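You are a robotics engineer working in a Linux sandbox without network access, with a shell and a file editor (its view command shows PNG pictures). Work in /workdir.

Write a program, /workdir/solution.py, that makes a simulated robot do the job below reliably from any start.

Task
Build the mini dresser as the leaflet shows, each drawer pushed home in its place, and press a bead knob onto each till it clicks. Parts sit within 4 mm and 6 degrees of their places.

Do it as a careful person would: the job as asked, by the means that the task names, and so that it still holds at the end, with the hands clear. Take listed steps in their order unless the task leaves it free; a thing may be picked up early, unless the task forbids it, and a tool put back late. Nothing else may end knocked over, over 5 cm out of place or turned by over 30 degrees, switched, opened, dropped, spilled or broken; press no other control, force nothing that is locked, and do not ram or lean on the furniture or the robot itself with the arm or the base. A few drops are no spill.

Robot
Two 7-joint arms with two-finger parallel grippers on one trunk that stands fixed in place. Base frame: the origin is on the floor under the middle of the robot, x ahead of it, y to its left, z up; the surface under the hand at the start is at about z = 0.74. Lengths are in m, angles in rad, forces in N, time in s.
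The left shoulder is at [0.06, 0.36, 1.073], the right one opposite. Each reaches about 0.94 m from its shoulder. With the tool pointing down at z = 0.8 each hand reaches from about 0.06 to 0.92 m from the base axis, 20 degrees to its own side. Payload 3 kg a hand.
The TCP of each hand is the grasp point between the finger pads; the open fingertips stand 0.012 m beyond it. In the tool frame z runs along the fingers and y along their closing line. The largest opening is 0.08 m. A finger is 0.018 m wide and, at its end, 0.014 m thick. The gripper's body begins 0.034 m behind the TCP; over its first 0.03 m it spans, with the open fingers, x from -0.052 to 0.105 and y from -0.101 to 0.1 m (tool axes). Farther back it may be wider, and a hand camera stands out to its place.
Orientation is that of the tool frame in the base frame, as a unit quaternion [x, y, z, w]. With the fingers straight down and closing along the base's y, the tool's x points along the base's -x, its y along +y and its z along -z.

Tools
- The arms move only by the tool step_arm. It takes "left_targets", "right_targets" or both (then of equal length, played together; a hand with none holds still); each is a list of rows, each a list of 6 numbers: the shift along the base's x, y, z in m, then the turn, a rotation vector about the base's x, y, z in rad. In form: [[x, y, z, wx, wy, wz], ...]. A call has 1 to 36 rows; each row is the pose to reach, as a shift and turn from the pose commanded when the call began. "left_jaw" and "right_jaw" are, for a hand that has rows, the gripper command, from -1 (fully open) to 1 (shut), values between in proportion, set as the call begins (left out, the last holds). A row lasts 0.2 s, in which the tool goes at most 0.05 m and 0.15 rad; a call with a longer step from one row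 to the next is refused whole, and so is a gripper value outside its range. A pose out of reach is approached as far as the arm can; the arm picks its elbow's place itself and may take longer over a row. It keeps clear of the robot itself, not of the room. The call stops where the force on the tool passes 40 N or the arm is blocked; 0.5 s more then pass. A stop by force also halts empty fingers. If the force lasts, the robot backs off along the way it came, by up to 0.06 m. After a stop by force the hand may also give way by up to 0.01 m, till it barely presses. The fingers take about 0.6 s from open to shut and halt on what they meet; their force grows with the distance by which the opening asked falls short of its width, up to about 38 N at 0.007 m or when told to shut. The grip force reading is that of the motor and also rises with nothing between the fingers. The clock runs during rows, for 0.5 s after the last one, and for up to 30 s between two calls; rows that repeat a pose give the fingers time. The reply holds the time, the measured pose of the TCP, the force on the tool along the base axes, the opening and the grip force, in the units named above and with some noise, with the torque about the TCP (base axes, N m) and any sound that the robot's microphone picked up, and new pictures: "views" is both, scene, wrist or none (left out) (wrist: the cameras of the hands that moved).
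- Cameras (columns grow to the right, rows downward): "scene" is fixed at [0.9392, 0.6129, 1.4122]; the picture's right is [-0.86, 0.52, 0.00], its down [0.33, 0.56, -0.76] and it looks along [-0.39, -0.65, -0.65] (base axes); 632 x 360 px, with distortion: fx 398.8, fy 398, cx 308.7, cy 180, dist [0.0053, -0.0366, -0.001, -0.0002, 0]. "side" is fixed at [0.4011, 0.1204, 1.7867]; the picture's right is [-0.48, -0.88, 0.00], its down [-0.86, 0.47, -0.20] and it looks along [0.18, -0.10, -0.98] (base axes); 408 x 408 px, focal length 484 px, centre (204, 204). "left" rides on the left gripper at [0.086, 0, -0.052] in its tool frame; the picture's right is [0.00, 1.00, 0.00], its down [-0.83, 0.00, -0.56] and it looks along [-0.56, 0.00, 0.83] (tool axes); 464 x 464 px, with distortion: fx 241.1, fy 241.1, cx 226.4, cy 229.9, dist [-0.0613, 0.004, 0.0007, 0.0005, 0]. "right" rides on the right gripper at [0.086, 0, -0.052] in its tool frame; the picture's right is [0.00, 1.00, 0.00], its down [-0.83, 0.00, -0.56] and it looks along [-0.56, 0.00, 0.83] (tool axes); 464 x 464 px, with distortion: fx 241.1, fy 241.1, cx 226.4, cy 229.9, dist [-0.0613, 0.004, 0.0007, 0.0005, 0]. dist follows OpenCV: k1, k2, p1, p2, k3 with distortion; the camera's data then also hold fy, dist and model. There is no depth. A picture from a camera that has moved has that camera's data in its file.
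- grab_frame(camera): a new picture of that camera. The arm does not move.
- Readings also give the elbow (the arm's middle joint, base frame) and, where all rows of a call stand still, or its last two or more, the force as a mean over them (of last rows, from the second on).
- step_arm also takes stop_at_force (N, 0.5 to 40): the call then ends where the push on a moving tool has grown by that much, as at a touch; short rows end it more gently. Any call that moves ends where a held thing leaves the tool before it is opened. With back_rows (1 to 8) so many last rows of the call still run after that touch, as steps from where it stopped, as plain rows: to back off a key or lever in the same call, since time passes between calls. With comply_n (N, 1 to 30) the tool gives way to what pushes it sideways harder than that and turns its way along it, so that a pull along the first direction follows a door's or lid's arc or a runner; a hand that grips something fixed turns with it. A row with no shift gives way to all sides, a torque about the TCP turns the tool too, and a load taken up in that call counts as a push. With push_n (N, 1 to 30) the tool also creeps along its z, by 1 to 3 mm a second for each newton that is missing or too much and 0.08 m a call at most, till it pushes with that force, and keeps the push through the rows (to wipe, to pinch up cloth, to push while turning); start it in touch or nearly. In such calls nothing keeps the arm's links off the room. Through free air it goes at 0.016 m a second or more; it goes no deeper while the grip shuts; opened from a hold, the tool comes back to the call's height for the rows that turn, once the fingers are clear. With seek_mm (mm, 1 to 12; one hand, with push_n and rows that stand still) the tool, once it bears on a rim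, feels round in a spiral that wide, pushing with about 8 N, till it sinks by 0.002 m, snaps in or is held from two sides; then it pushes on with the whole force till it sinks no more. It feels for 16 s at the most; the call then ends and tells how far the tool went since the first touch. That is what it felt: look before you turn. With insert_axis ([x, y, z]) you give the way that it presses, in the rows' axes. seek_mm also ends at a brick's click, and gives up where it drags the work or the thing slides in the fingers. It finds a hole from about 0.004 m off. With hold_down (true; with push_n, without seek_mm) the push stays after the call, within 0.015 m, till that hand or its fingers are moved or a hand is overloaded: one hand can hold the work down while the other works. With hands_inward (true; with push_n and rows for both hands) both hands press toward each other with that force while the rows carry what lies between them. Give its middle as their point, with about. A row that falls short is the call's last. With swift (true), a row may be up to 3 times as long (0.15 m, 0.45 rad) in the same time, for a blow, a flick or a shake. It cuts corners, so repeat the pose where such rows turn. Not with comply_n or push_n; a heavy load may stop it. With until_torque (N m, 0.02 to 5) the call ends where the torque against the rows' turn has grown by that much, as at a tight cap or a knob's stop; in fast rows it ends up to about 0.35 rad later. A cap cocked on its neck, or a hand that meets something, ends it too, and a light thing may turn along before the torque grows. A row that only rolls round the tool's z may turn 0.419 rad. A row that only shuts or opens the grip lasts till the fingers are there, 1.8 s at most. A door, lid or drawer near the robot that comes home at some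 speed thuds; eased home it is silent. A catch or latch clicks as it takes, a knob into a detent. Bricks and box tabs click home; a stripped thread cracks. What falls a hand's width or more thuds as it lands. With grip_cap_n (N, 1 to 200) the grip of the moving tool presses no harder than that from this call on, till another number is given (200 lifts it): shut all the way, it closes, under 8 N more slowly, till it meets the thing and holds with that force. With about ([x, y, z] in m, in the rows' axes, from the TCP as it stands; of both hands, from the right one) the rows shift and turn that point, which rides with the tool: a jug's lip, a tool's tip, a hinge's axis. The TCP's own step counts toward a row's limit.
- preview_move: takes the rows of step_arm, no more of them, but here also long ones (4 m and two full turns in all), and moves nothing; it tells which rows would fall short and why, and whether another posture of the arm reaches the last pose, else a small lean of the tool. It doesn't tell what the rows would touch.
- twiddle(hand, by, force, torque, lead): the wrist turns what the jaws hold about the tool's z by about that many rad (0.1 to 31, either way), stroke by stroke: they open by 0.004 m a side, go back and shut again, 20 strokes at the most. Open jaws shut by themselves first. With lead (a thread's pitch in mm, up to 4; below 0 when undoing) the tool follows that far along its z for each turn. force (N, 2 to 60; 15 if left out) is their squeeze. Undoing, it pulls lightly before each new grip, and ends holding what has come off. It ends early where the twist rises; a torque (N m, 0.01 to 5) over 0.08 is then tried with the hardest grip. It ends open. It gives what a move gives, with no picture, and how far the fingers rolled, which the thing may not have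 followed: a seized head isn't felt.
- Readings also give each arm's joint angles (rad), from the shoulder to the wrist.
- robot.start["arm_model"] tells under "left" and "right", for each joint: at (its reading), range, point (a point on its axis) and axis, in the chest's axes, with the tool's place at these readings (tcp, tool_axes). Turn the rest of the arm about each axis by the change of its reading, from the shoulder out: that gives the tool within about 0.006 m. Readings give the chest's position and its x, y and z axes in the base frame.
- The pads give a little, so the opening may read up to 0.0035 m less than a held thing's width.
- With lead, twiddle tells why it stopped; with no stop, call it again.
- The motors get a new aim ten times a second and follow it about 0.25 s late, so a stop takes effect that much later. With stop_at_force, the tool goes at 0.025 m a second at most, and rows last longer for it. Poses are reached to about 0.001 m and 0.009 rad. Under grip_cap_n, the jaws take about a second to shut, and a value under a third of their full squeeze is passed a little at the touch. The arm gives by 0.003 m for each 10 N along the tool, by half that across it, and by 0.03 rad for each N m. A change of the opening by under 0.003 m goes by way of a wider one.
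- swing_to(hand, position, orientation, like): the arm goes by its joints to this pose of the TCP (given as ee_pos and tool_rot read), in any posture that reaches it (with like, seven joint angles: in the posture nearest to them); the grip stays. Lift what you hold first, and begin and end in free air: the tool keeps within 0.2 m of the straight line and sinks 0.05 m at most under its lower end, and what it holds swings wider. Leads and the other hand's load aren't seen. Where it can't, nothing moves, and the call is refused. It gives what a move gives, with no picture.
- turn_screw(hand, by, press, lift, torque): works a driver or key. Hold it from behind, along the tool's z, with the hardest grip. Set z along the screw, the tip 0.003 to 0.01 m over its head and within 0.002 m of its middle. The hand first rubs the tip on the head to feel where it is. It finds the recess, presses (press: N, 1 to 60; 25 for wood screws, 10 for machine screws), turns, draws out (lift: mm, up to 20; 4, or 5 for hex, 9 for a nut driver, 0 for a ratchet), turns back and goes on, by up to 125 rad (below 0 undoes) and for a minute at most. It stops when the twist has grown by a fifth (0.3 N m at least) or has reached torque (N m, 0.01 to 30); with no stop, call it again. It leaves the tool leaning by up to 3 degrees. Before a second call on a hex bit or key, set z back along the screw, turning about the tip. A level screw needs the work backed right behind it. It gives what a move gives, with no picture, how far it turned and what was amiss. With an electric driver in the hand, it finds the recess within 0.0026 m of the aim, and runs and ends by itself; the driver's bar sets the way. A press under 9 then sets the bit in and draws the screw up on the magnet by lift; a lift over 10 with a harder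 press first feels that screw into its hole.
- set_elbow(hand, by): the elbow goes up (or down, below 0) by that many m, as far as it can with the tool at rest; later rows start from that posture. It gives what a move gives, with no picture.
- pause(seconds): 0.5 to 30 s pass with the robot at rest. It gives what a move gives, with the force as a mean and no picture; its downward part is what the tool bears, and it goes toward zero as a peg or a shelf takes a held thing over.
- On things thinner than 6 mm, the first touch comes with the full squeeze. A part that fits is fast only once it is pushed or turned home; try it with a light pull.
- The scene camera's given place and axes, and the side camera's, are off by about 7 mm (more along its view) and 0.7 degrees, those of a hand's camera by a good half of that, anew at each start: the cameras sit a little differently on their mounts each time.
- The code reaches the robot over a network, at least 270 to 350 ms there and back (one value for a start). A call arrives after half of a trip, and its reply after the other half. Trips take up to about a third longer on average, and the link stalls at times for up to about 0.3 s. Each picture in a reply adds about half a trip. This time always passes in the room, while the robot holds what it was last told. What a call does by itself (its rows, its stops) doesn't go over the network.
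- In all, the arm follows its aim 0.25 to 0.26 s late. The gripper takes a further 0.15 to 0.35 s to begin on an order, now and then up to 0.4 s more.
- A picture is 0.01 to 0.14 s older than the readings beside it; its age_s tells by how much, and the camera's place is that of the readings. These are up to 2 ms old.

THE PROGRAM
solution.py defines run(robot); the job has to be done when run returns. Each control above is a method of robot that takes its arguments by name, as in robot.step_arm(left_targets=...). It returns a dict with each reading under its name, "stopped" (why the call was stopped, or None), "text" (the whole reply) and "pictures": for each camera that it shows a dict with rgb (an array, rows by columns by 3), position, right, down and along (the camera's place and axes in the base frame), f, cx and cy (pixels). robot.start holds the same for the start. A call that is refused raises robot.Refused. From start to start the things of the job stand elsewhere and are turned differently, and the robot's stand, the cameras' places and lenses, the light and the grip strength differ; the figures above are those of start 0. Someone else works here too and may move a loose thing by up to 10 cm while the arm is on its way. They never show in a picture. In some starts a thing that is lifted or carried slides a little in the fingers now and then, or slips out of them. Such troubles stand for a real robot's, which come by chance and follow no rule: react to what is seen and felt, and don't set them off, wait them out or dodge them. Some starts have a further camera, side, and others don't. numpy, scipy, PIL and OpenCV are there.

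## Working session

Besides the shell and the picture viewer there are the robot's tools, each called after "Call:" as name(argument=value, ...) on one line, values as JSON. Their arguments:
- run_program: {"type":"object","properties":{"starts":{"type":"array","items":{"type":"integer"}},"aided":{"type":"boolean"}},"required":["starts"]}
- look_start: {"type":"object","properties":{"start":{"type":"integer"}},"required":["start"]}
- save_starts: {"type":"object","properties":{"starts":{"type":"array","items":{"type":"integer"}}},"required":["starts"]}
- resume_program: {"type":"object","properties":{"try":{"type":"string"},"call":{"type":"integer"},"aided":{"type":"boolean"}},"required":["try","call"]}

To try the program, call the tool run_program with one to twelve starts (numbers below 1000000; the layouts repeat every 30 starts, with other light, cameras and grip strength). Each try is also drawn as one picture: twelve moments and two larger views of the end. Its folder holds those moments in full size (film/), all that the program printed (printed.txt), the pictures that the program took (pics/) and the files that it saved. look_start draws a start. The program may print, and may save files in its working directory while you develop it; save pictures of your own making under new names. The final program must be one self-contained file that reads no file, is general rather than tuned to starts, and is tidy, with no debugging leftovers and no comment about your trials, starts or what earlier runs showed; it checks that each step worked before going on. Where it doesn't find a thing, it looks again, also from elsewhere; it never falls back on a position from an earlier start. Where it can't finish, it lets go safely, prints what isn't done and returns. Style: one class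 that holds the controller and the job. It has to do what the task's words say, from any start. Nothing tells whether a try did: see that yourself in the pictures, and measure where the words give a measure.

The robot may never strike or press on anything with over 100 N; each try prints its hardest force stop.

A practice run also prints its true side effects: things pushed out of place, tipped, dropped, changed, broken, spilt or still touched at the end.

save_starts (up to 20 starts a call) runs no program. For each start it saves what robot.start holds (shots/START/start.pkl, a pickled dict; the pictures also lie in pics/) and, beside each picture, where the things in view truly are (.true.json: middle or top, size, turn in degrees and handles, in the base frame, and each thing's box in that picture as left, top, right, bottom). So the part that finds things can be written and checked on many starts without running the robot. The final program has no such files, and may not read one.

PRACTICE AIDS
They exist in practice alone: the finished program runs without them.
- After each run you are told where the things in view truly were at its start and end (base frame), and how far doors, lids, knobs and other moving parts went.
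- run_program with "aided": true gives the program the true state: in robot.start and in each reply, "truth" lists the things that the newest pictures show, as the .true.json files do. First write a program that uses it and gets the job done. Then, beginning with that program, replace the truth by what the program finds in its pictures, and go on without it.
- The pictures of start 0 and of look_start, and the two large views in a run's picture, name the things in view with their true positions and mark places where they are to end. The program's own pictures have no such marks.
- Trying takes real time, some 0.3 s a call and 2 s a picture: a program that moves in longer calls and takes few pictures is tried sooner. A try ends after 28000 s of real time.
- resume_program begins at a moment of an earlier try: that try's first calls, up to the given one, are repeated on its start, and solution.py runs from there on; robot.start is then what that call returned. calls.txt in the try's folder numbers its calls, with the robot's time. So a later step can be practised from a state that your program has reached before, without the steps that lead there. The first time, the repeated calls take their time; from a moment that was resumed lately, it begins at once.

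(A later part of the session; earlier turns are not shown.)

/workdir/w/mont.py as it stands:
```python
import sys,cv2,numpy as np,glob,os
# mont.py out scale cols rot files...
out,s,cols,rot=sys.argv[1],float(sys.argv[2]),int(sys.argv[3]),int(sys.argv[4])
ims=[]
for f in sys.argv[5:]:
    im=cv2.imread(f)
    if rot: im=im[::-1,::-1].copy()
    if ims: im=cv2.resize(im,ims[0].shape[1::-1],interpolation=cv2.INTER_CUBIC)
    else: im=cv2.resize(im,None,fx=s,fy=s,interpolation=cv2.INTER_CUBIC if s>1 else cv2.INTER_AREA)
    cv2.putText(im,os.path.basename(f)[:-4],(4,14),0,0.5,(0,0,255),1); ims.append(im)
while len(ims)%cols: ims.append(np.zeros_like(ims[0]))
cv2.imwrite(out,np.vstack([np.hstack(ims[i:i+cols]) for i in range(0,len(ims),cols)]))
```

```bash
cd /workdir; R=$(ls -d runs/* | tail -1); echo $R; cat $R/printed.txt; ls $R/pics/*.png
```

```text
runs/004_start0
left -> [0.45 0.45 1.05] err mm [ 0.7 -0.6  0.2] deg [-0.11 -0.11  0.  ] F [0.5, -0.9, -0.7] w 0.0802 t 2.0 
right -> [ 0.62 -0.05  1.  ] err mm [ 0.2 -1.9  2. ] deg [0. 0. 0.] F [0.3, 0.5, 0.2] w 0.0799 t 5.0 
right -> [ 0.6586 -0.005   0.8794] err mm [-1.8  0.6  0.9] deg [0. 0. 0.] F [0.1, 0.4, -0.4] w 0.0799 t 7.7 
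right -> [ 0.7154 -0.005   0.8405] err mm [-10.5   0.7   7.5] deg [ 0.05 -4.27  0.22] F [-0.6, 0.1, 0.6] w 0.0799 t 10.0 
right -> [ 0.6301 -0.005   0.8687] err mm [-9.9  0.7  7.2] deg [ 0.13 -4.34 -0.1 ] F [0.2, 0.3, 0.1] w 0.0799 t 13.1 
right -> [ 0.6718 -0.0279  0.8794] err mm [-9.1 -0.   7.1] deg [ 3.62 -2.14  0.16] F [0.4, 0.8, -0.4] w 0.0799 t 16.5 
right -> [ 0.685  -0.0145  0.8546] err mm [-9.6  0.   7.6] deg [ 4.54 -0.    0.  ] F [-1.2, 0.8, -0.9] w 0.0799 t 19.2 
right -> [ 0.6677 -0.0182  0.8804] err mm [-9.6  0.1  7. ] deg [1.89 3.87 0.72] F [-0.1, 0.3, 0.4] w 0.0799 t 22.6 
right -> [ 0.6416 -0.005   0.874 ] err mm [-10.7  -0.8   6.8] deg [0.07 4.15 0.14] F [0.3, -0.1, -0.5] w 0.0799 t 25.2 
right -> [ 0.6233 -0.005   0.8303] err mm [-10.3  -1.    8.3] deg [-0.   4.2  0. ] F [0.4, 0.1, -0.6] w 0.0799 t 27.4 
right -> [ 0.6 -0.1  1. ] err mm [-11.8  -2.9   7. ] deg [0.1  4.35 0.05] F [1.6, 0.0, 0.4] w 0.0799 t 29.8 
right -> [ 0.5  -0.3   1.05] err mm [-9.9  0.7  7.3] deg [4.46 0.08 0.08] F [-0.6, 0.0, -0.2] w 0.0799 t 33.5 
left -> [0.62 0.05 1.  ] err mm [ 0.2 -0.3 -0.6] deg [0.23 0.11 0.11] F [-0.6, -0.2, 0.5] w 0.0802 t 36.6 
left -> [ 0.6586 -0.005   0.8794] err mm [ 1.6  0.8 -0.6] deg [0.11 0.11 0.  ] F [-0.4, 0.4, -1.2] w 0.0802 t 38.5 
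left -> [0.62 0.05 0.95] err mm [-0.1 -0.3 -1.7] deg [-0.11 -0.11  0.11] F [0.5, -0.8, -0.6] w 0.0802 t 40.6 
left -> [ 0.7154 -0.005   0.8405] err mm [-13.1   7.3  13.6] deg [ 0.09 -3.91 -0.14] F [0.6, 0.9, -0.2] w 0.0802 t 42.7 
left -> [0.62 0.05 0.95] err mm [-12.7   6.2  13.8] deg [-0.25 -3.57 -0.06] F [-1.1, 0.6, 0.0] w 0.0802 t 45.5 
left -> [ 0.6301 -0.005   0.8687] err mm [-13.6   8.2  15.1] deg [ 0.24 -3.53 -0.08] F [-0.8, 0.8, -0.6] w 0.0802 t 47.8 
left -> [0.62 0.05 0.95] err mm [-14.1   7.5  14. ] deg [ 0.13 -3.53 -0.1 ] F [-0.4, -0.9, 0.0] w 0.0802 t 50.0 
left -> [0.6606 0.0373 0.9125] err mm [-13.5   8.   15.7] deg [-3.03 -1.82 -0.  ] F [0.1, 0.3, 0.0] w 0.0802 t 52.9 
left -> [0.62 0.05 0.95] err mm [-14.3   8.8  15.9] deg [-3.03 -1.82 -0.  ] F [-0.9, -0.5, 0.4] w 0.0802 t 54.9 
left -> [ 0.6718 -0.0279  0.8794] err mm [-14.1   8.1  14.4] deg [ 3.   -1.98  0.06] F [0.4, -0.3, 0.0] w 0.0802 t 59.3 
left -> [0.62 0.05 0.95] err mm [-11.8  11.1  15.8] deg [ 3.13 -1.76  0.  ] F [0.2, -0.9, -0.1] w 0.0802 t 61.7 
left -> [ 0.685  -0.0145  0.8546] err mm [-14.5   8.9  15.4] deg [ 3.32  0.08 -0.08] F [-0.2, -0.6, -0.3] w 0.0802 t 64.0 
left -> [0.62 0.05 0.95] err mm [-14.1   9.3  15.5] deg [ 3.24 -0.   -0.08] F [-0.2, -0.3, -0.4] w 0.0802 t 66.2 
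left -> [0.52 0.15 1.02] err mm [-13.    7.4  15.8] deg [ 0.   -3.44 -0.34] F [0.0, -0.1, 1.2] w 0.0802 t 69.6 
right -> [ 0.49   -0.0533  1.1228] err mm [-9.7  0.7  6.9] deg [ 4.07 -0.14  0.11] F [1.3, 0.2, -0.3] w 0.0799 t 72.1 
left -> [0.52 0.15 1.02] err mm [-13.5   7.7  15.4] deg [ 3.4  -0.16  0.  ] F [-0.2, -0.1, 0.5] w 0.0802 t 76.3 
left -> [0.52 0.15 1.02] err mm [-13.4   8.4  15. ] deg [ 2.24 -2.42  0.07] F [0.0, -0.3, 0.7] w 0.0802 t 79.4 
left -> [0.52 0.15 1.02] err mm [-13.7   7.4  15.6] deg [-2.59 -2.65 -0.18] F [0.4, -0.2, 0.1] w 0.0802 t 83.6 
left -> [0.52 0.15 1.02] err mm [-13.6   7.9  15.2] deg [-3.65 -0.08 -0.  ] F [-0.1, -0.1, -0.1] w 0.0802 t 86.6 
left -> [0.52 0.15 1.02] err mm [-13.    8.3  14.9] deg [-0.12 -1.1   3.43] F [0.3, 0.1, 0.4] w 0.0802 t 91.3 
left -> [0.52 0.15 1.02] err mm [-13.7   7.8  15.4] deg [ 0.11 -3.55  0.11] F [0.1, -0.4, -0.8] w 0.0802 t 94.9 
right -> [0.49   0.0163 1.0957] err mm [-11.1   0.1   5.7] deg [ 4.25 -0.18  0.19] F [0.9, 1.0, 0.4] w 0.0799 t 96.6 
left -> [0.52 0.15 1.02] err mm [-13.7   7.8  15.2] deg [-3.49 -0.08 -0.08] F [0.2, -1.0, 0.2] w 0.0198 t 100.8 
right -> [0.52   0.076  1.0696] err mm [-9.9 -0.3  7.7] deg [ 4.25 -0.11  0.04] F [-0.3, 0.8, -0.7] w 0.0799 t 102.4 
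right -> [ 0.5  -0.2   1.05] err mm [-9.4 -1.2  7.5] deg [ 4.36 -0.15 -0.07] F [-0.3, -0.8, 0.3] w 0.0799 t 105.2 
left -> [0.71  0.185 0.93 ] err mm [-14.1   8.2  16.7] deg [-0.11 -3.32  0.23] F [-0.7, 0.0, 1.0] w 0.0278 t 108.7 
left -> [0.71  0.185 0.848] err mm [-14.1   7.4  13.4] deg [-0.11 -3.32  0.  ] F [-0.5, -0.1, 0.2] w 0.0278 t 110.4 
left -> [0.71  0.185 0.848] err mm [-14.1   6.9  13.7] deg [-0.46 -3.32  0.  ] F [-0.3, -2.0, 0.0] w 0.004 t 112.6 
left -> [0.71  0.185 1.02 ] err mm [-14.2   7.8  14.9] deg [ 0.   -3.55  0.  ] F [0.0, 0.2, 0.5] w 0.0039 t 115.0 
left -> [0.52 0.15 1.02] err mm [-14.1   7.1  14.5] deg [ 3.57 -0.16 -0.08] F [-0.1, -0.1, -0.2] w 0.0038 t 119.3 
right -> [0.52   0.076  1.0246] err mm [-7.1 -8.1 11.5] deg [ 6.28 -0.25 -0.03] F [-1.7, -21.1, 3.9] w 0.0799 t 121.8 
left -> [0.52 0.15 1.02] err mm [-13.6   7.5  15. ] deg [ 2.46 -2.33  0.33] F [-0.1, -0.8, -0.7] w 0.0038 t 124.9 
right -> [ 0.52 -0.1   1.  ] err mm [-10.6  -0.1   9.8] deg [ 4.25 -0.11  0.04] F [-0.3, -0.3, 0.1] w 0.0799 t 127.5 
left -> [0.52 0.15 1.02] err mm [-13.1   7.4  15.5] deg [-0.11 -3.55  0.  ] F [-0.3, 0.4, 0.1] w 0.0038 t 129.9 
right -> [0.52   0.0462 1.0277] err mm [-9.4  1.9  4.5] deg [ 4.25 -0.11  0.04] F [0.0, 0.4, 0.0] w 0.0799 t 131.8 
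right -> [ 0.5  -0.2   1.05] err mm [-10.3   0.    8.5] deg [ 4.25 -0.11  0.04] F [0.1, -0.1, -0.9] w 0.0799 t 135.4 
left -> [0.71  0.185 1.02 ] err mm [-10.4   8.5  14.8] deg [-0.23 -3.44  0.  ] F [0.2, 1.1, 1.5] w 0.0038 t 137.3 
left -> [0.71  0.185 0.865] err mm [-11.6   7.5  14.8] deg [-0.11 -3.55  0.  ] F [-0.6, -1.3, -1.0] w 0.0038 t 139.2 
left -> [0.71  0.185 0.846] err mm [-11.6   7.8  28. ] deg [-0.11 -3.55  0.  ] F [-0.3, 0.0, 0.8] w 0.0038 t 140.8 STOP stopped in row 1 (left hand): the force on the tool changed by as much as was asked; the commanded pose now lies on the row's line, as far along as the tool got
left -> [0.6984 0.1928 0.874 ] err mm [0. 0. 0.] deg [0. 0. 0.] F [0.6, 0.4, -0.2] w 0.0283 t 142.7 
left -> [0.71  0.185 0.98 ] err mm [-1.1 -1.  -0.2] deg [0.11 0.   0.  ] F [-0.4, 0.5, -1.2] w 0.0283 t 144.1 
left -> [ 0.51  -0.033  0.9  ] err mm [-2.8  0.2  1.5] deg [ 0.12 -0.23  0.13] F [-0.2, 0.2, -0.1] w 0.0402 t 146.6 
left -> [ 0.51  -0.033  0.774] err mm [-1.2 -0.2  0.1] deg [ 0.   -0.11  0.01] F [-0.1, -0.3, 0.1] w 0.0402 t 149.1 
left -> [ 0.51  -0.033  0.774] err mm [-1.2 -0.3  0.2] deg [ 0.   -0.11  0.01] F [-0.3, 1.0, -0.2] w 0.0132 t 151.3 
left -> [ 0.51  -0.033  0.95 ] err mm [-2.7 -0.7 -0.2] deg [ 0.12 -0.11 -0.1 ] F [0.3, -0.6, -0.6] w 0.0132 t 153.8 
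left -> [0.52 0.15 1.02] err mm [-3.6  0.8  0.7] deg [ 0.11 -0.11  0.  ] F [-0.4, -0.6, -1.2] w 0.0132 t 155.9 
left -> [0.52 0.15 1.02] err mm [-1.3  0.  -0.3] deg [ 0.11  0.09 -0.07] F [0.3, -0.2, -1.3] w 0.0132 t 159.2 
right -> [0.52   0.0561 1.0717] err mm [-12.2  -0.8   9.7] deg [ 4.29 -0.07 -0.03] F [0.5, -0.1, -0.3] w 0.0799 t 162.5 
left -> [0.52 0.15 1.02] err mm [-1.6  0.  -0.5] deg [0.23 0.   0.  ] F [-0.6, 0.9, -0.5] w 0.0132 t 165.2 
left -> [0.52 0.15 1.02] err mm [-1.6  0.1 -0.2] deg [ 0.13 -0.33  0.14] F [0.7, 0.3, -0.2] w 0.0132 t 167.8 
right -> [ 0.5  -0.25  1.05] err mm [-9.9 -2.1  7.6] deg [ 4.43 -0.22 -0.1 ] F [-0.4, 0.2, 0.3] w 0.0799 t 170.8 
left -> [ 0.51  -0.033  0.95 ] err mm [-3.7 -1.3  1.2] deg [-0.11 -0.    0.24] F [-0.4, 0.1, 0.0] w 0.0132 t 172.7 
left -> [ 0.51  -0.033  0.776] err mm [-1.1  1.4  0.2] deg [-0.34 -0.01  0.24] F [0.3, 1.2, -0.2] w 0.0132 t 174.6 
left -> [ 0.51  -0.033  0.776] err mm [-1.5  1.2  0. ] deg [-0.23 -0.01  0.24] F [0.2, 0.4, 0.0] w 0.0799 t 177.0 
left -> [ 0.51  -0.033  0.95 ] err mm [-4.1  0.7 -0.2] deg [-0.11 -0.    0.24] F [-0.1, -0.3, -0.2] w 0.0799 t 178.9 
left -> [0.45 0.45 1.05] err mm [ 0.9 -0.8  0. ] deg [-0.23 -0.01  0.01] F [0.4, -0.4, -0.2] w 0.0799 t 182.4 
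right -> [ 0.7  -0.34  0.95] err mm [-9.4 -0.9  9.7] deg [0.34 4.36 0.23] F [-0.4, 0.0, 0.2] w 0.0799 t 186.1 
right -> [ 0.7108 -0.34    0.8041] err mm [-11.3  -1.5   8.8] deg [0.25 4.55 0.06] F [-0.4, -0.7, -0.1] w 0.0799 t 187.9 
right -> [ 0.7  -0.34  0.9 ] err mm [-12.5  -1.1   7.8] deg [0.23 4.36 0.  ] F [0.5, -0.4, -1.6] w 0.0799 t 190.2 
right -> [ 0.7108 -0.25    0.8484] err mm [-12.7  -0.5   8.7] deg [0.24 4.36 0.09] F [0.0, -0.2, -0.5] w 0.0799 t 191.8 
runs/004_start0/pics/000_left.png
runs/004_start0/pics/000_right.png
runs/004_start0/pics/000_scene.png
runs/004_start0/pics/000_side.png
runs/004_start0/pics/005_right.png
runs/004_start0/pics/007_right.png
runs/004_start0/pics/010_right.png
runs/004_start0/pics/013_right.png
runs/004_start0/pics/015_right.png
runs/004_start0/pics/018_right.png
runs/004_start0/pics/020_right.png
runs/004_start0/pics/022_right.png
runs/004_start0/pics/029_left.png
runs/004_start0/pics/033_left.png
runs/004_start0/pics/037_left.png
runs/004_start0/pics/041_left.png
runs/004_start0/pics/045_left.png
runs/004_start0/pics/048_left.png
runs/004_start0/pics/054_right.png
runs/004_start0/pics/056_right.png
runs/004_start0/pics/059_right.png
runs/004_start0/pics/061_right.png
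runs/004_start0/pics/064_right.png
runs/004_start0/pics/066_right.png
runs/004_start0/pics/070_right.png
runs/004_start0/pics/074_right.png
runs/004_start0/pics/080_left.png
runs/004_start0/pics/083_left.png
runs/004_start0/pics/087_right.png
runs/004_start0/pics/089_right.png
runs/004_start0/pics/094_right.png
runs/004_start0/pics/104_left.png
runs/004_start0/pics/107_left.png
runs/004_start0/pics/113_right.png
runs/004_start0/pics/116_right.png
runs/004_start0/pics/118_right.png
runs/004_start0/pics/129_right.png
runs/004_start0/pics/132_right.png
```

```bash
cd /workdir; P=runs/004_start0/pics; python3 w/mont.py w/a.png 1.4 3 1 $P/0{54,56,59,61,64,66,70,74,87}_right.png
python3 w/mont.py w/b.png 1.4 3 1  $P/0{89,94}_right.png $P/{113,116,118,129,132}_right.png $P/083_left.png $P/107_left.png
```

```text
(no output)
```

View /workdir/w/a.png

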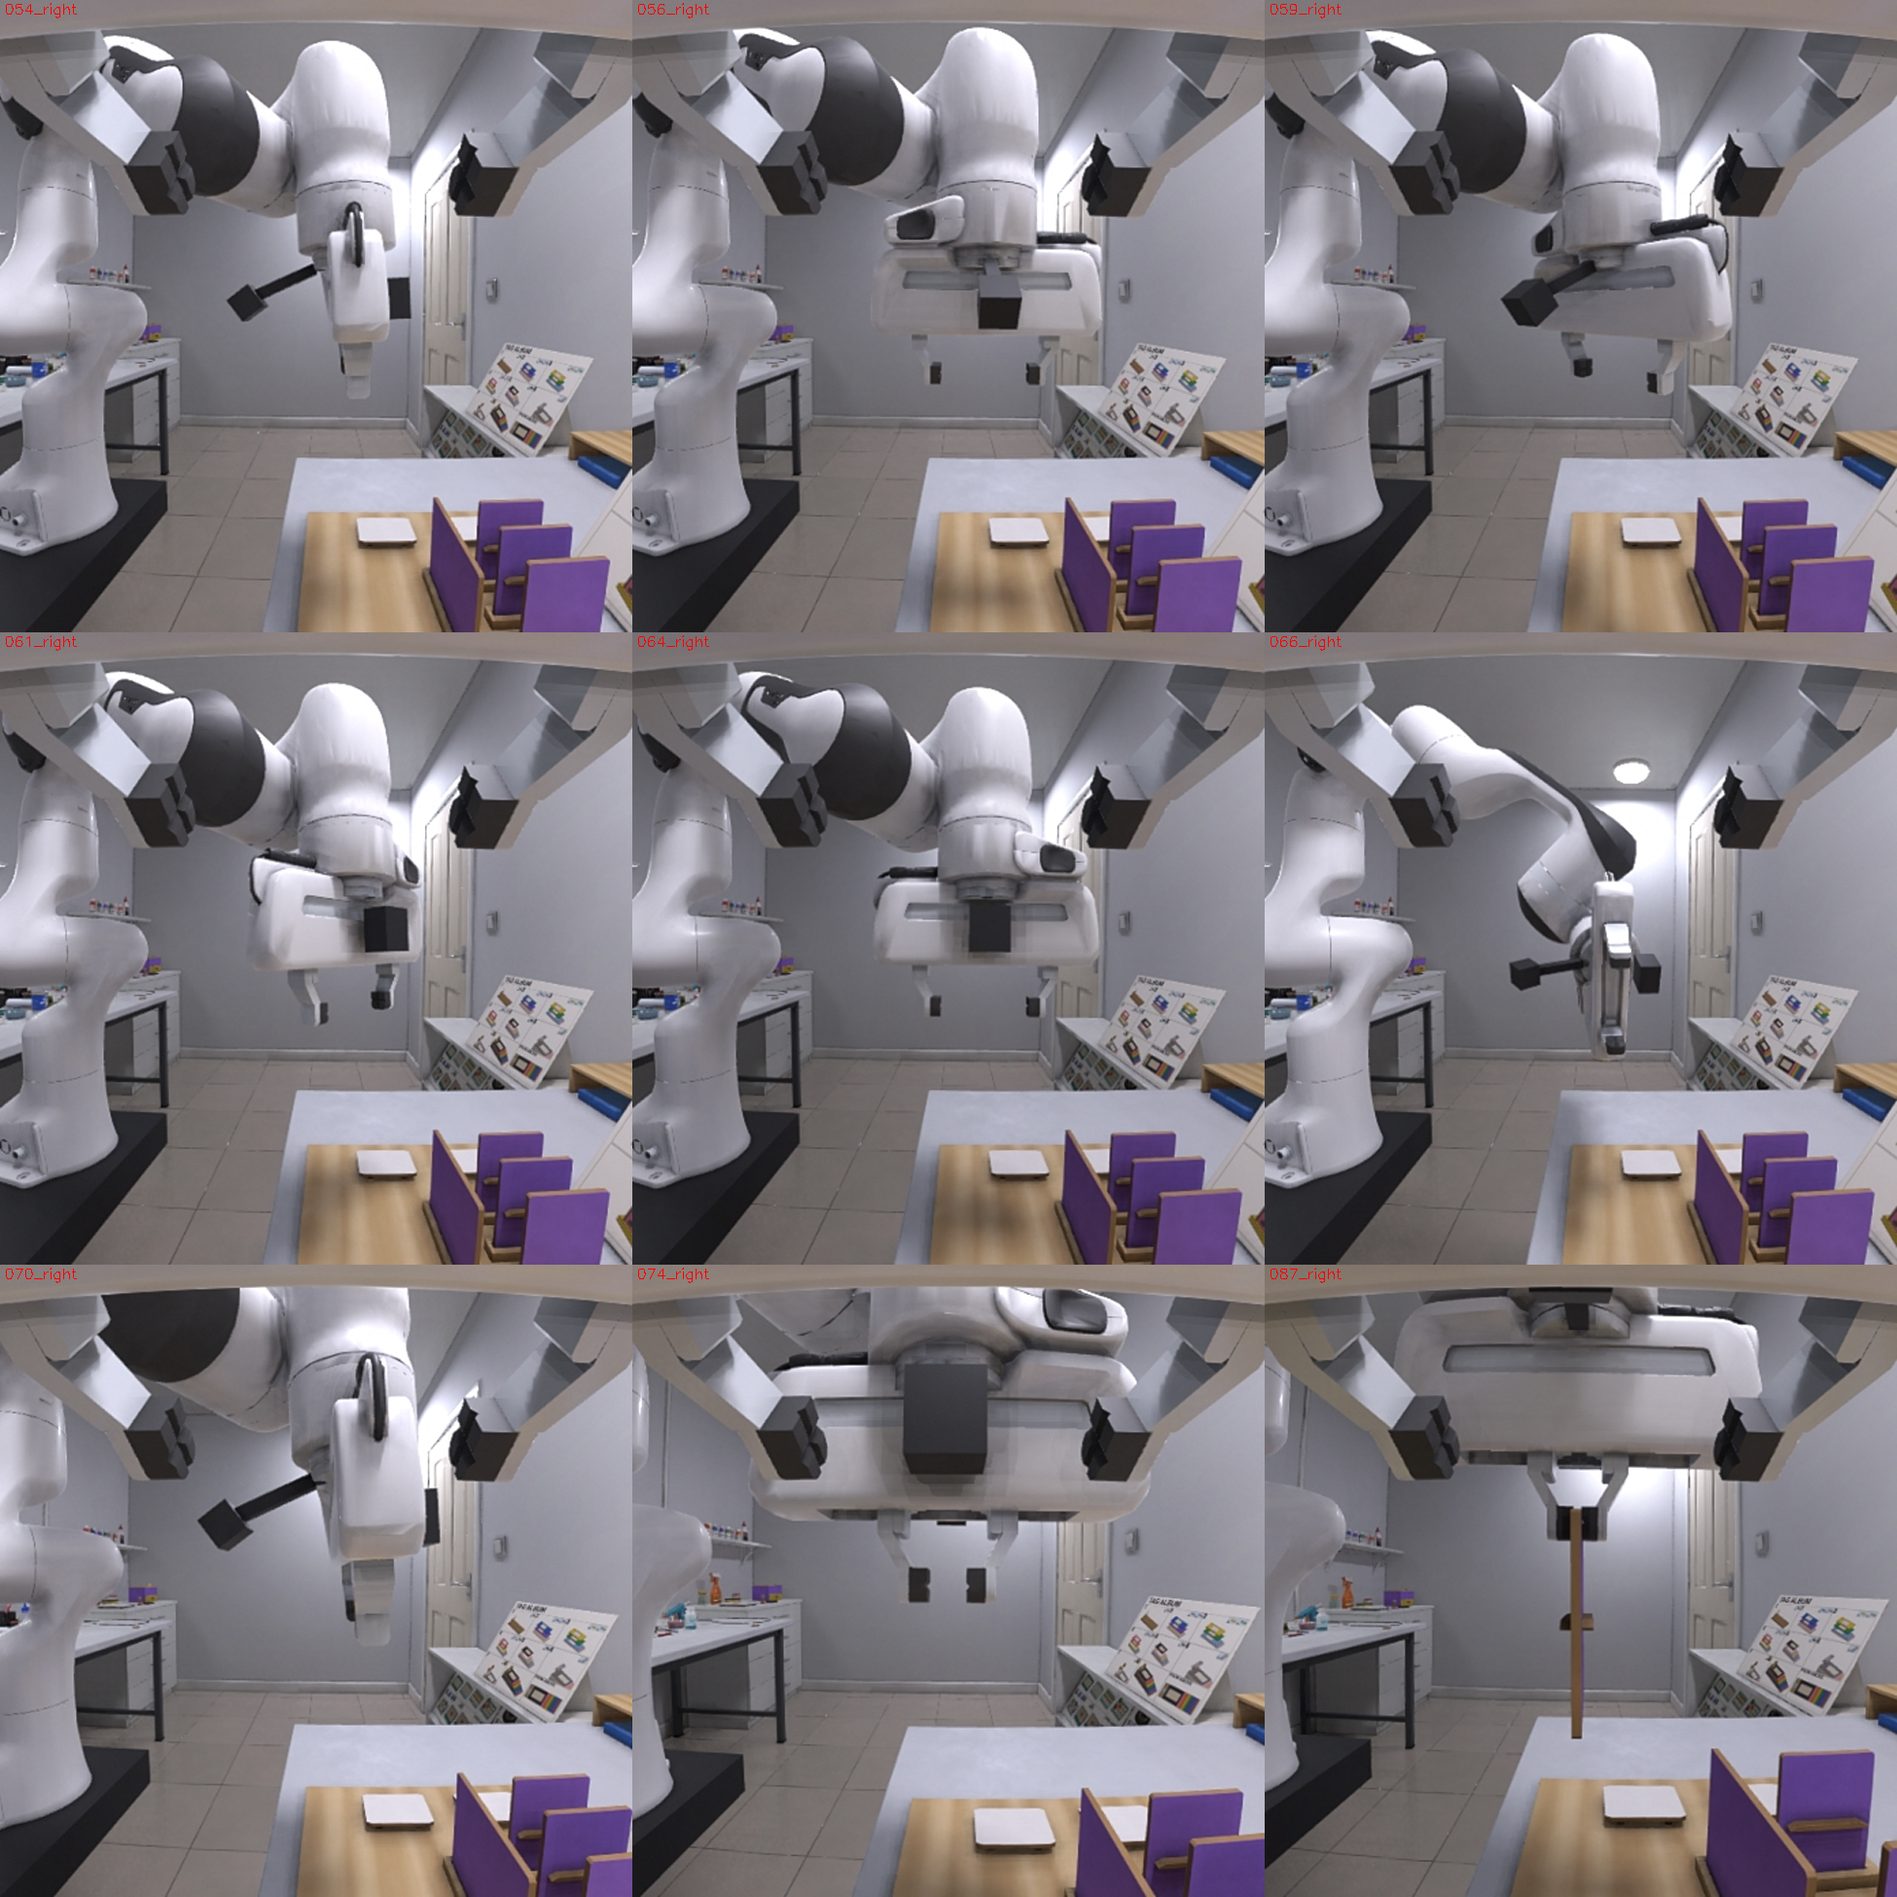

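View /workdir/w/b.png

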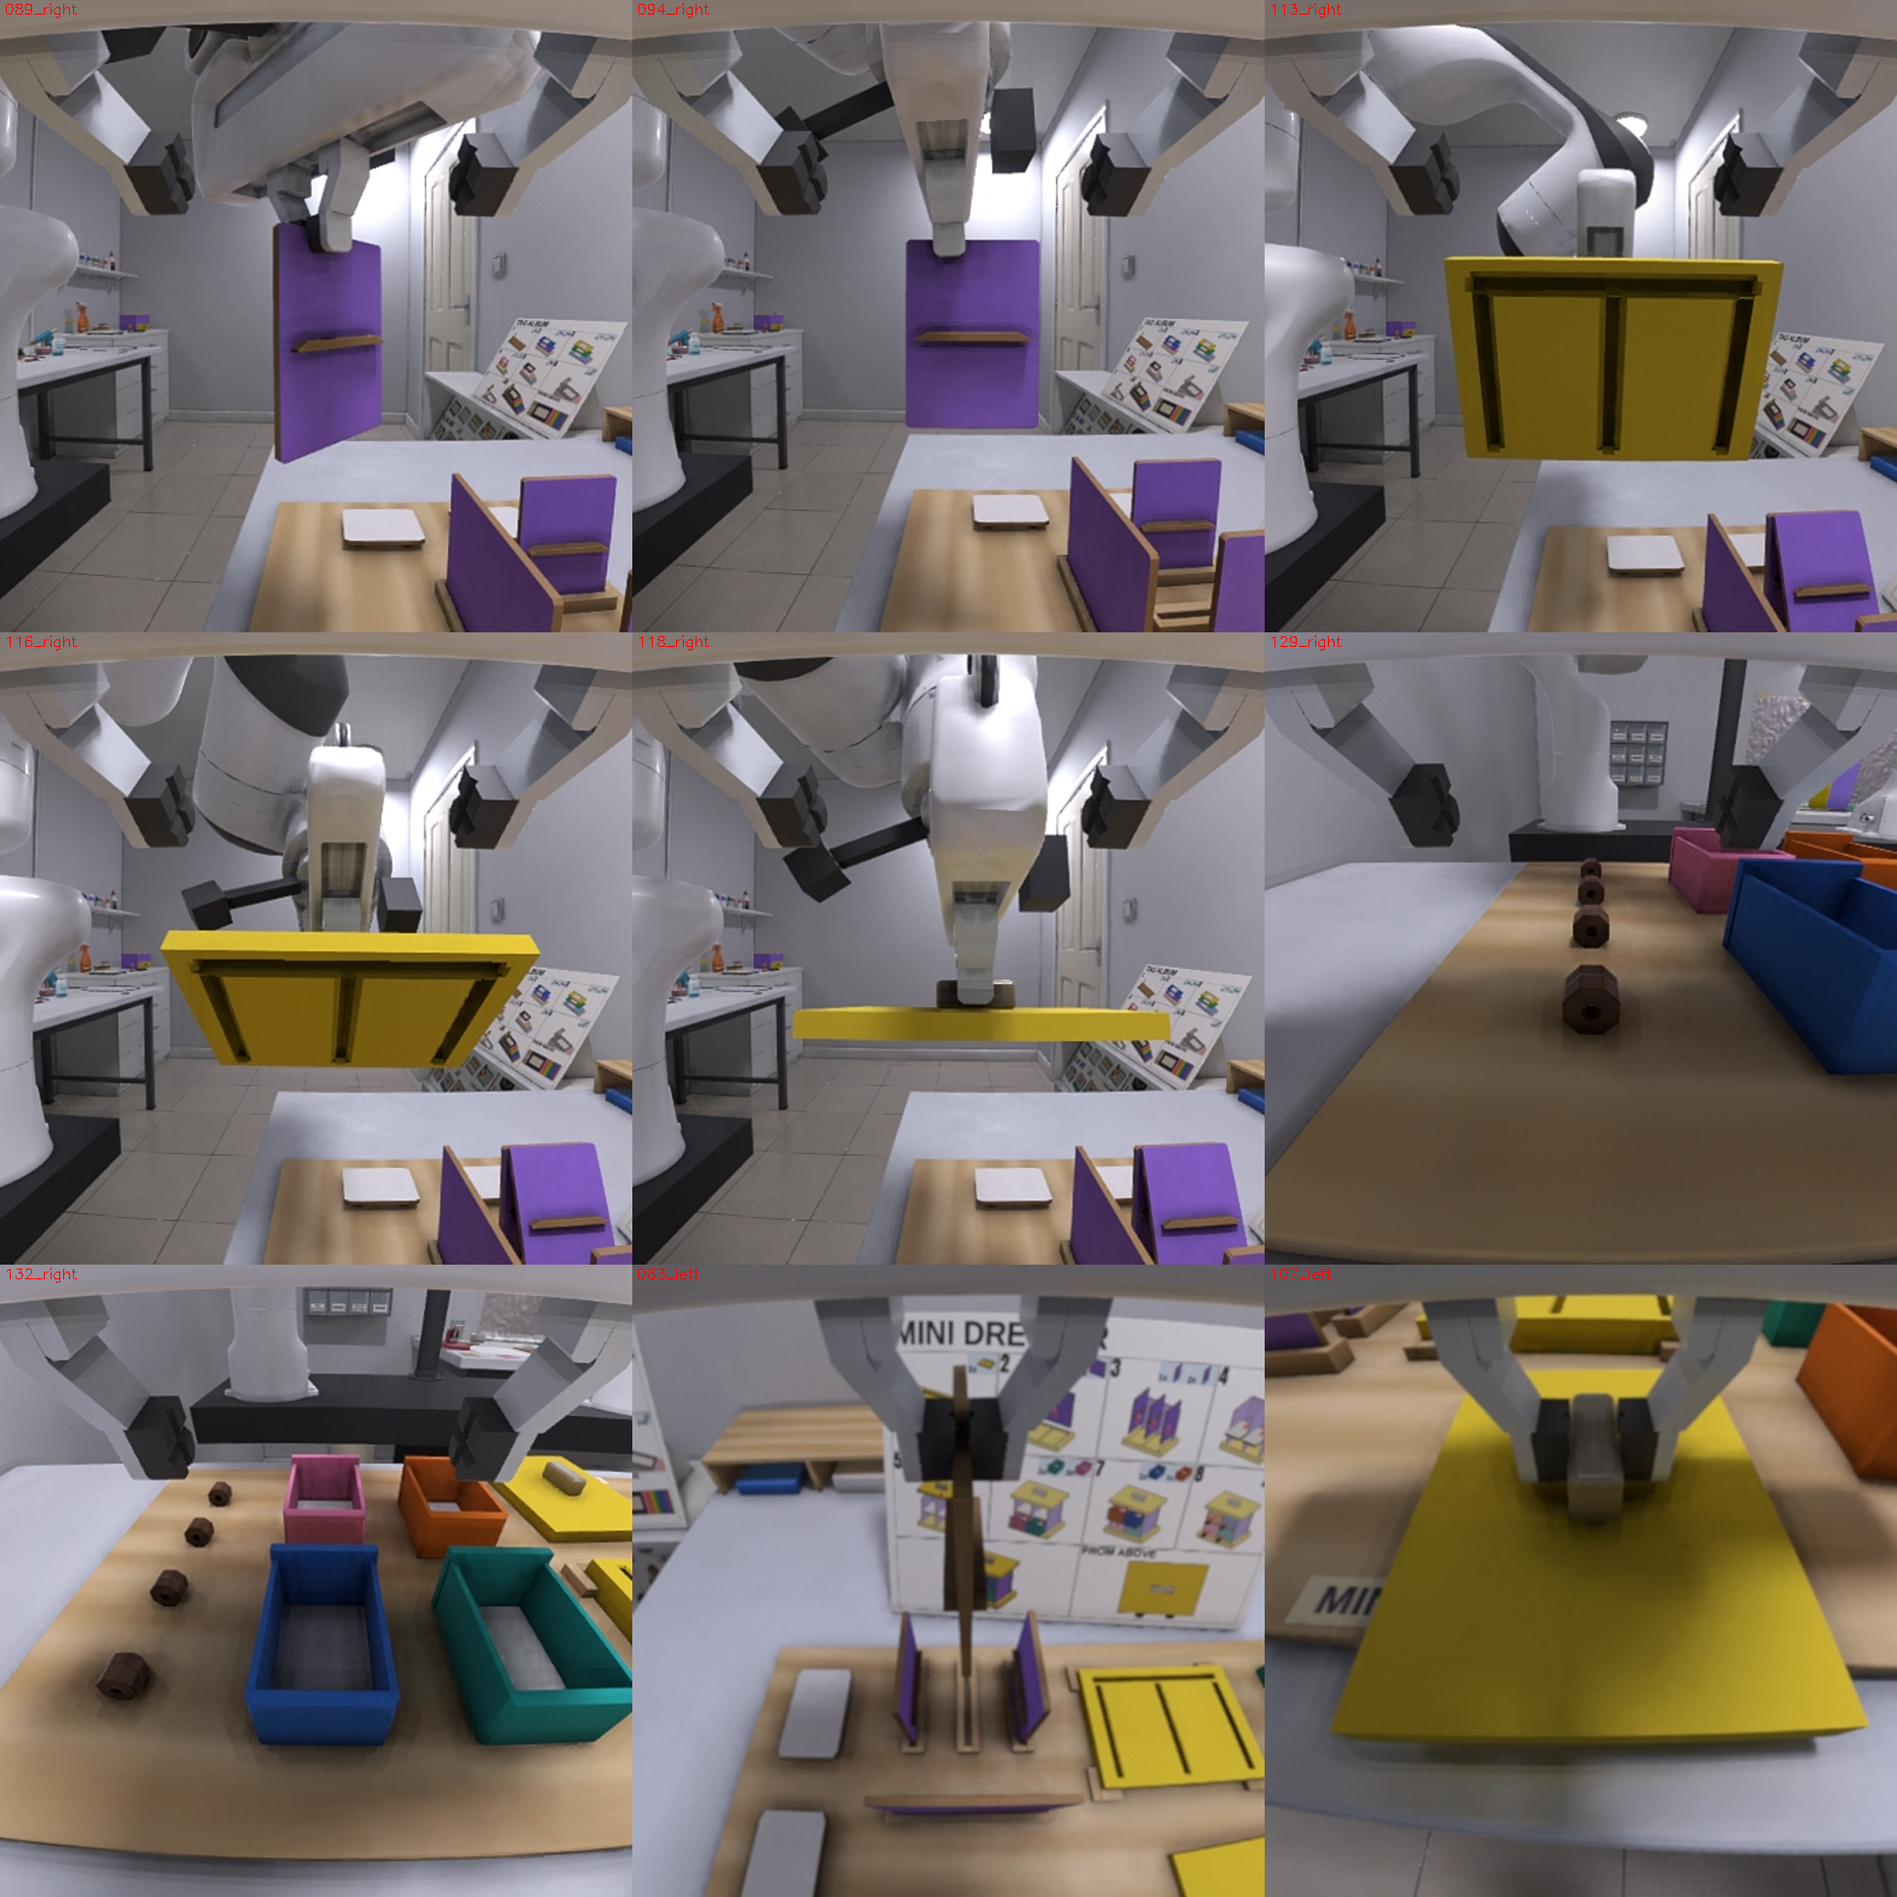

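```bash
cd /workdir; cat > w/geo.py <<'E'
import numpy as np, cv2, pickle
from scipy.spatial.transform import Rotation as Rot
from scipy.optimize import least_squares
from scipy.ndimage import map_coordinates
def RV(v): return Rot.from_rotvec(v).as_matrix()
class V:
    def __init__(s,pic,name,state=None):
        s.name=name; s.rgb=pic['rgb']; s.p=np.array(pic['position'])
        M=np.array([pic['right'],pic['down'],pic['along']]).T; u,_,vt=np.linalg.svd(M); s.R=u@vt
        s.f=np.array([pic['f'],pic.get('fy',pic['f'])]); s.c=np.array([pic['cx'],pic['cy']]); s.d=np.array(pic.get('dist',np.zeros(5)),float)
        s.state=state; s.cor=np.zeros(6)
        s.img=cv2.GaussianBlur(s.rgb.astype(np.float32),(0,0),0.6)
    def frame(s,cor=None):
        cor=s.cor if cor is None else cor
        return s.p+s.R@cor[:3], s.R@RV(cor[3:])
    def proj(s,P,cor=None):
        p,R=s.frame(cor); q=(np.asarray(P)-p)@R; x=q[...,0]/q[...,2]; y=q[...,1]/q[...,2]
        k1,k2,p1,p2,k3=s.d; r=x*x+y*y; g=1+r*(k1+r*(k2+r*k3))
        return np.stack([x*g+2*p1*x*y+p2*(r+2*x*x),y*g+p1*(r+2*y*y)+2*p2*x*y],-1)*s.f+s.c
    def ray(s,uv):
        K=np.array([[s.f[0],0,s.c[0]],[0,s.f[1],s.c[1]],[0,0,1]])
        n=cv2.undistortPointsIter(np.asarray(uv,float).reshape(-1,1,2),K,s.d,None,None,(3,30,1e-9)).reshape(-1,2)
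        p,R=s.frame(); return p,np.c_[n,np.ones(len(n))]@R.T
    def ortho(s,o,a,b,ra,rb,res=0.0002):
        A,B=np.meshgrid(np.arange(ra[0],ra[1],res),np.arange(rb[0],rb[1],res))
        uv=s.proj(np.array(o)+A[...,None]*np.array(a)+B[...,None]*np.array(b)).astype(np.float32)
        return cv2.remap(s.rgb,uv[...,0],uv[...,1],cv2.INTER_CUBIC)
def load(run):
    out=[]
    for tag,cam,r,last in pickle.load(open(run+'/log.pkl','rb')):
        v=V(r['pictures'][cam],cam,last); v.tag=tag; v.reply=r; out.append(v)
    return out
def grid(im,ra,rb,res,step=0.01):
    im=im.copy()
    for a in np.arange(np.ceil(ra[0]/step)*step,ra[1],step):
        u=int(round((a-ra[0])/res)); im[::6,u:u+1]=(255,255,255); cv2.putText(im,'%d'%round(a*1e3),(u+1,10),0,0.35,(255,0,0),1)
    for b in np.arange(np.ceil(rb[0]/step)*step,rb[1],step):
        u=int(round((b-rb[0])/res)); im[u:u+1,::6]=(255,255,255); cv2.putText(im,'%d'%round(b*1e3),(1,u-1),0,0.35,(255,0,0),1)
    return im
def save(n,im): cv2.imwrite(n,np.ascontiguousarray(im[...,::-1]))
def edge(v,P,T,rng):
    uv=v.proj(P); t=v.proj(P+T*1e-3)-uv; t/=np.linalg.norm(t,axis=1)[:,None]; n=np.c_[-t[:,1],t[:,0]]
    k=np.arange(-rng-1,rng+1.01,0.5)
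    S=uv[:,None,None]+k[None,:,None,None]*n[:,None,None]+np.array([-1.5,0,1.5])[None,None,:,None]*t[:,None,None]
    I=np.stack([map_coordinates(v.img[...,c],[S[...,1],S[...,0]],order=3,mode='nearest',prefilter=False) for c in range(3)],-1).mean(2)
    g=np.linalg.norm(I[:,2:]-I[:,:-2],axis=-1); kk=k[1:-1]
    j=np.clip(g.argmax(1),1,len(kk)-2); i=np.arange(len(P)); a,b,c=g[i,j-1],g[i,j],g[i,j+1]
    off=kk[j]+0.5*np.clip(0.5*(a-c)/(a-2*b+c-1e-9),-1,1)
    H,W=v.rgb.shape[:2]; ok=(b>4)&(b>=a)&(b>=c)&(uv[:,0]>4)&(uv[:,0]<W-4)&(uv[:,1]>4)&(uv[:,1]<H-4)
    return uv+off[:,None]*n,n,ok
E
cat > w/cal.py <<'E'
from geo import *
vs=load('../runs/004_start0'); cal=[v for v in vs if v.tag=='cal']
print(vs[0].reply.keys(), repr(vs[0].reply['text'][:300]))
O=np.array([0.685,-0.005,0.766])
c=np.array([[-.053,-.076],[.053,-.076],[.053,.076],[-.053,.076]])
P=[];T=[]
for i in range(4):
    a,b=c[i],c[(i+1)%4]
    for t in np.linspace(.05,.95,25): P.append([*(a+t*(b-a)),0]); T.append([*(b-a)/np.linalg.norm(b-a),0])
P=np.array(P);T=np.array(T)
cor={}
for h in('right','left'):
    vv=[v for v in cal if v.name==h]; x=np.zeros(9)
    W=lambda x:O+[x[6],x[7],0]+P@RV([0,0,x[8]]).T
    for rng in(9,6,3,2,1.5):
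        for v in vv: v.cor=x[:6]
        E=[edge(v,W(x),T,rng) for v in vv]
        f=lambda x:np.concatenate([((v.proj(W(x),x[:6])-e[0])*e[1]).sum(1)[e[2]] for v,e in zip(vv,E)])
        x=least_squares(f,x,loss='cauchy',f_scale=max(.3,rng/4),x_scale=1e-3).x; r=f(x)
        print(h,(x[[0,1,2,6,7]]*1e3).round(2),np.degrees(x[[3,4,5,8]]).round(3),np.median(abs(r)).round(3),len(r))
    for v,e in zip(vv,E):
        r=((v.proj(W(x),x[:6])-e[0])*e[1]).sum(1); print('  ',[round(float(np.median(r[i*25:i*25+25])),2) for i in range(4)])
    cor[h]=x[:6]
pickle.dump(cor,open('cor0.pkl','wb'))
for v in vs: v.cor=cor[v.name]
ra,rb=(-.09,.09),(-.065,.065)
save('a.png',np.vstack([np.hstack([grid(cal[i].ortho(O,[0,-1,0],[-1,0,0],ra,rb),ra,rb,2e-4) for i in k]) for k in((1,4),(6,7))]))
E
cd w; python3 cal.py
```

```text
dict_keys(['stopped', 'text', 'taken', 'truth', 'pictures']) 'taken'
right [-1.17 -2.49  2.2  -0.1   0.55] [-1.081  0.359 -0.724  0.379] 0.534 736
right [-1.43  0.48  2.72  0.29  0.64] [-0.087  0.412 -0.674  0.269] 0.136 715
right [-1.56  0.44  2.68  0.29  0.63] [-0.104  0.446 -0.653  0.253] 0.128 785
right [-1.57  0.47  2.67  0.29  0.64] [-0.097  0.443 -0.605  0.21 ] 0.126 797
right [-1.54  0.38  2.65  0.28  0.65] [-0.124  0.43  -0.557  0.161] 0.117 782
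   [0.15, 0.07, -0.22, -0.03]
   [0.12, -0.1, 0.0, 0.35]
   [0.01, -1.04, -0.04, 0.03]
   [-0.61, -0.01, 0.23, -0.06]
   [-0.31, -0.06, 0.16, -0.05]
   [0.11, -0.09, -0.06, 0.09]
   [0.14, 0.31, -0.05, -0.33]
   [0.03, 0.09, 0.12, -0.04]
left [-10.68  -0.27  -6.73   2.55   1.94] [-1.793  3.679 -7.402  8.712] 0.869 508
left [-15.77  -0.9   -7.32   4.04   3.28] [-2.627  4.81  -7.732  9.708] 0.781 540
left [-15.19  -1.01  -6.77   3.96   3.53] [-2.7    4.71  -7.011  8.941] 0.513 485
left [-13.34  -1.8   -6.42   3.68   3.24] [-2.782  4.213 -6.307  8.05 ] 0.398 483
left [-12.29  -2.34  -6.22   3.57   3.09] [-2.863  3.906 -5.928  7.577] 0.358 459
   [1.25, -0.01, -0.45, -0.05]
   [1.27, 0.95, -0.47, 0.14]
   [0.42, -0.85, 0.28, 0.86]
   [0.11, 1.49, 1.15, 0.06]
   [-0.05, 0.13, 0.93, 1.07]
   [-0.04, 1.72, -0.7, -0.53]
```

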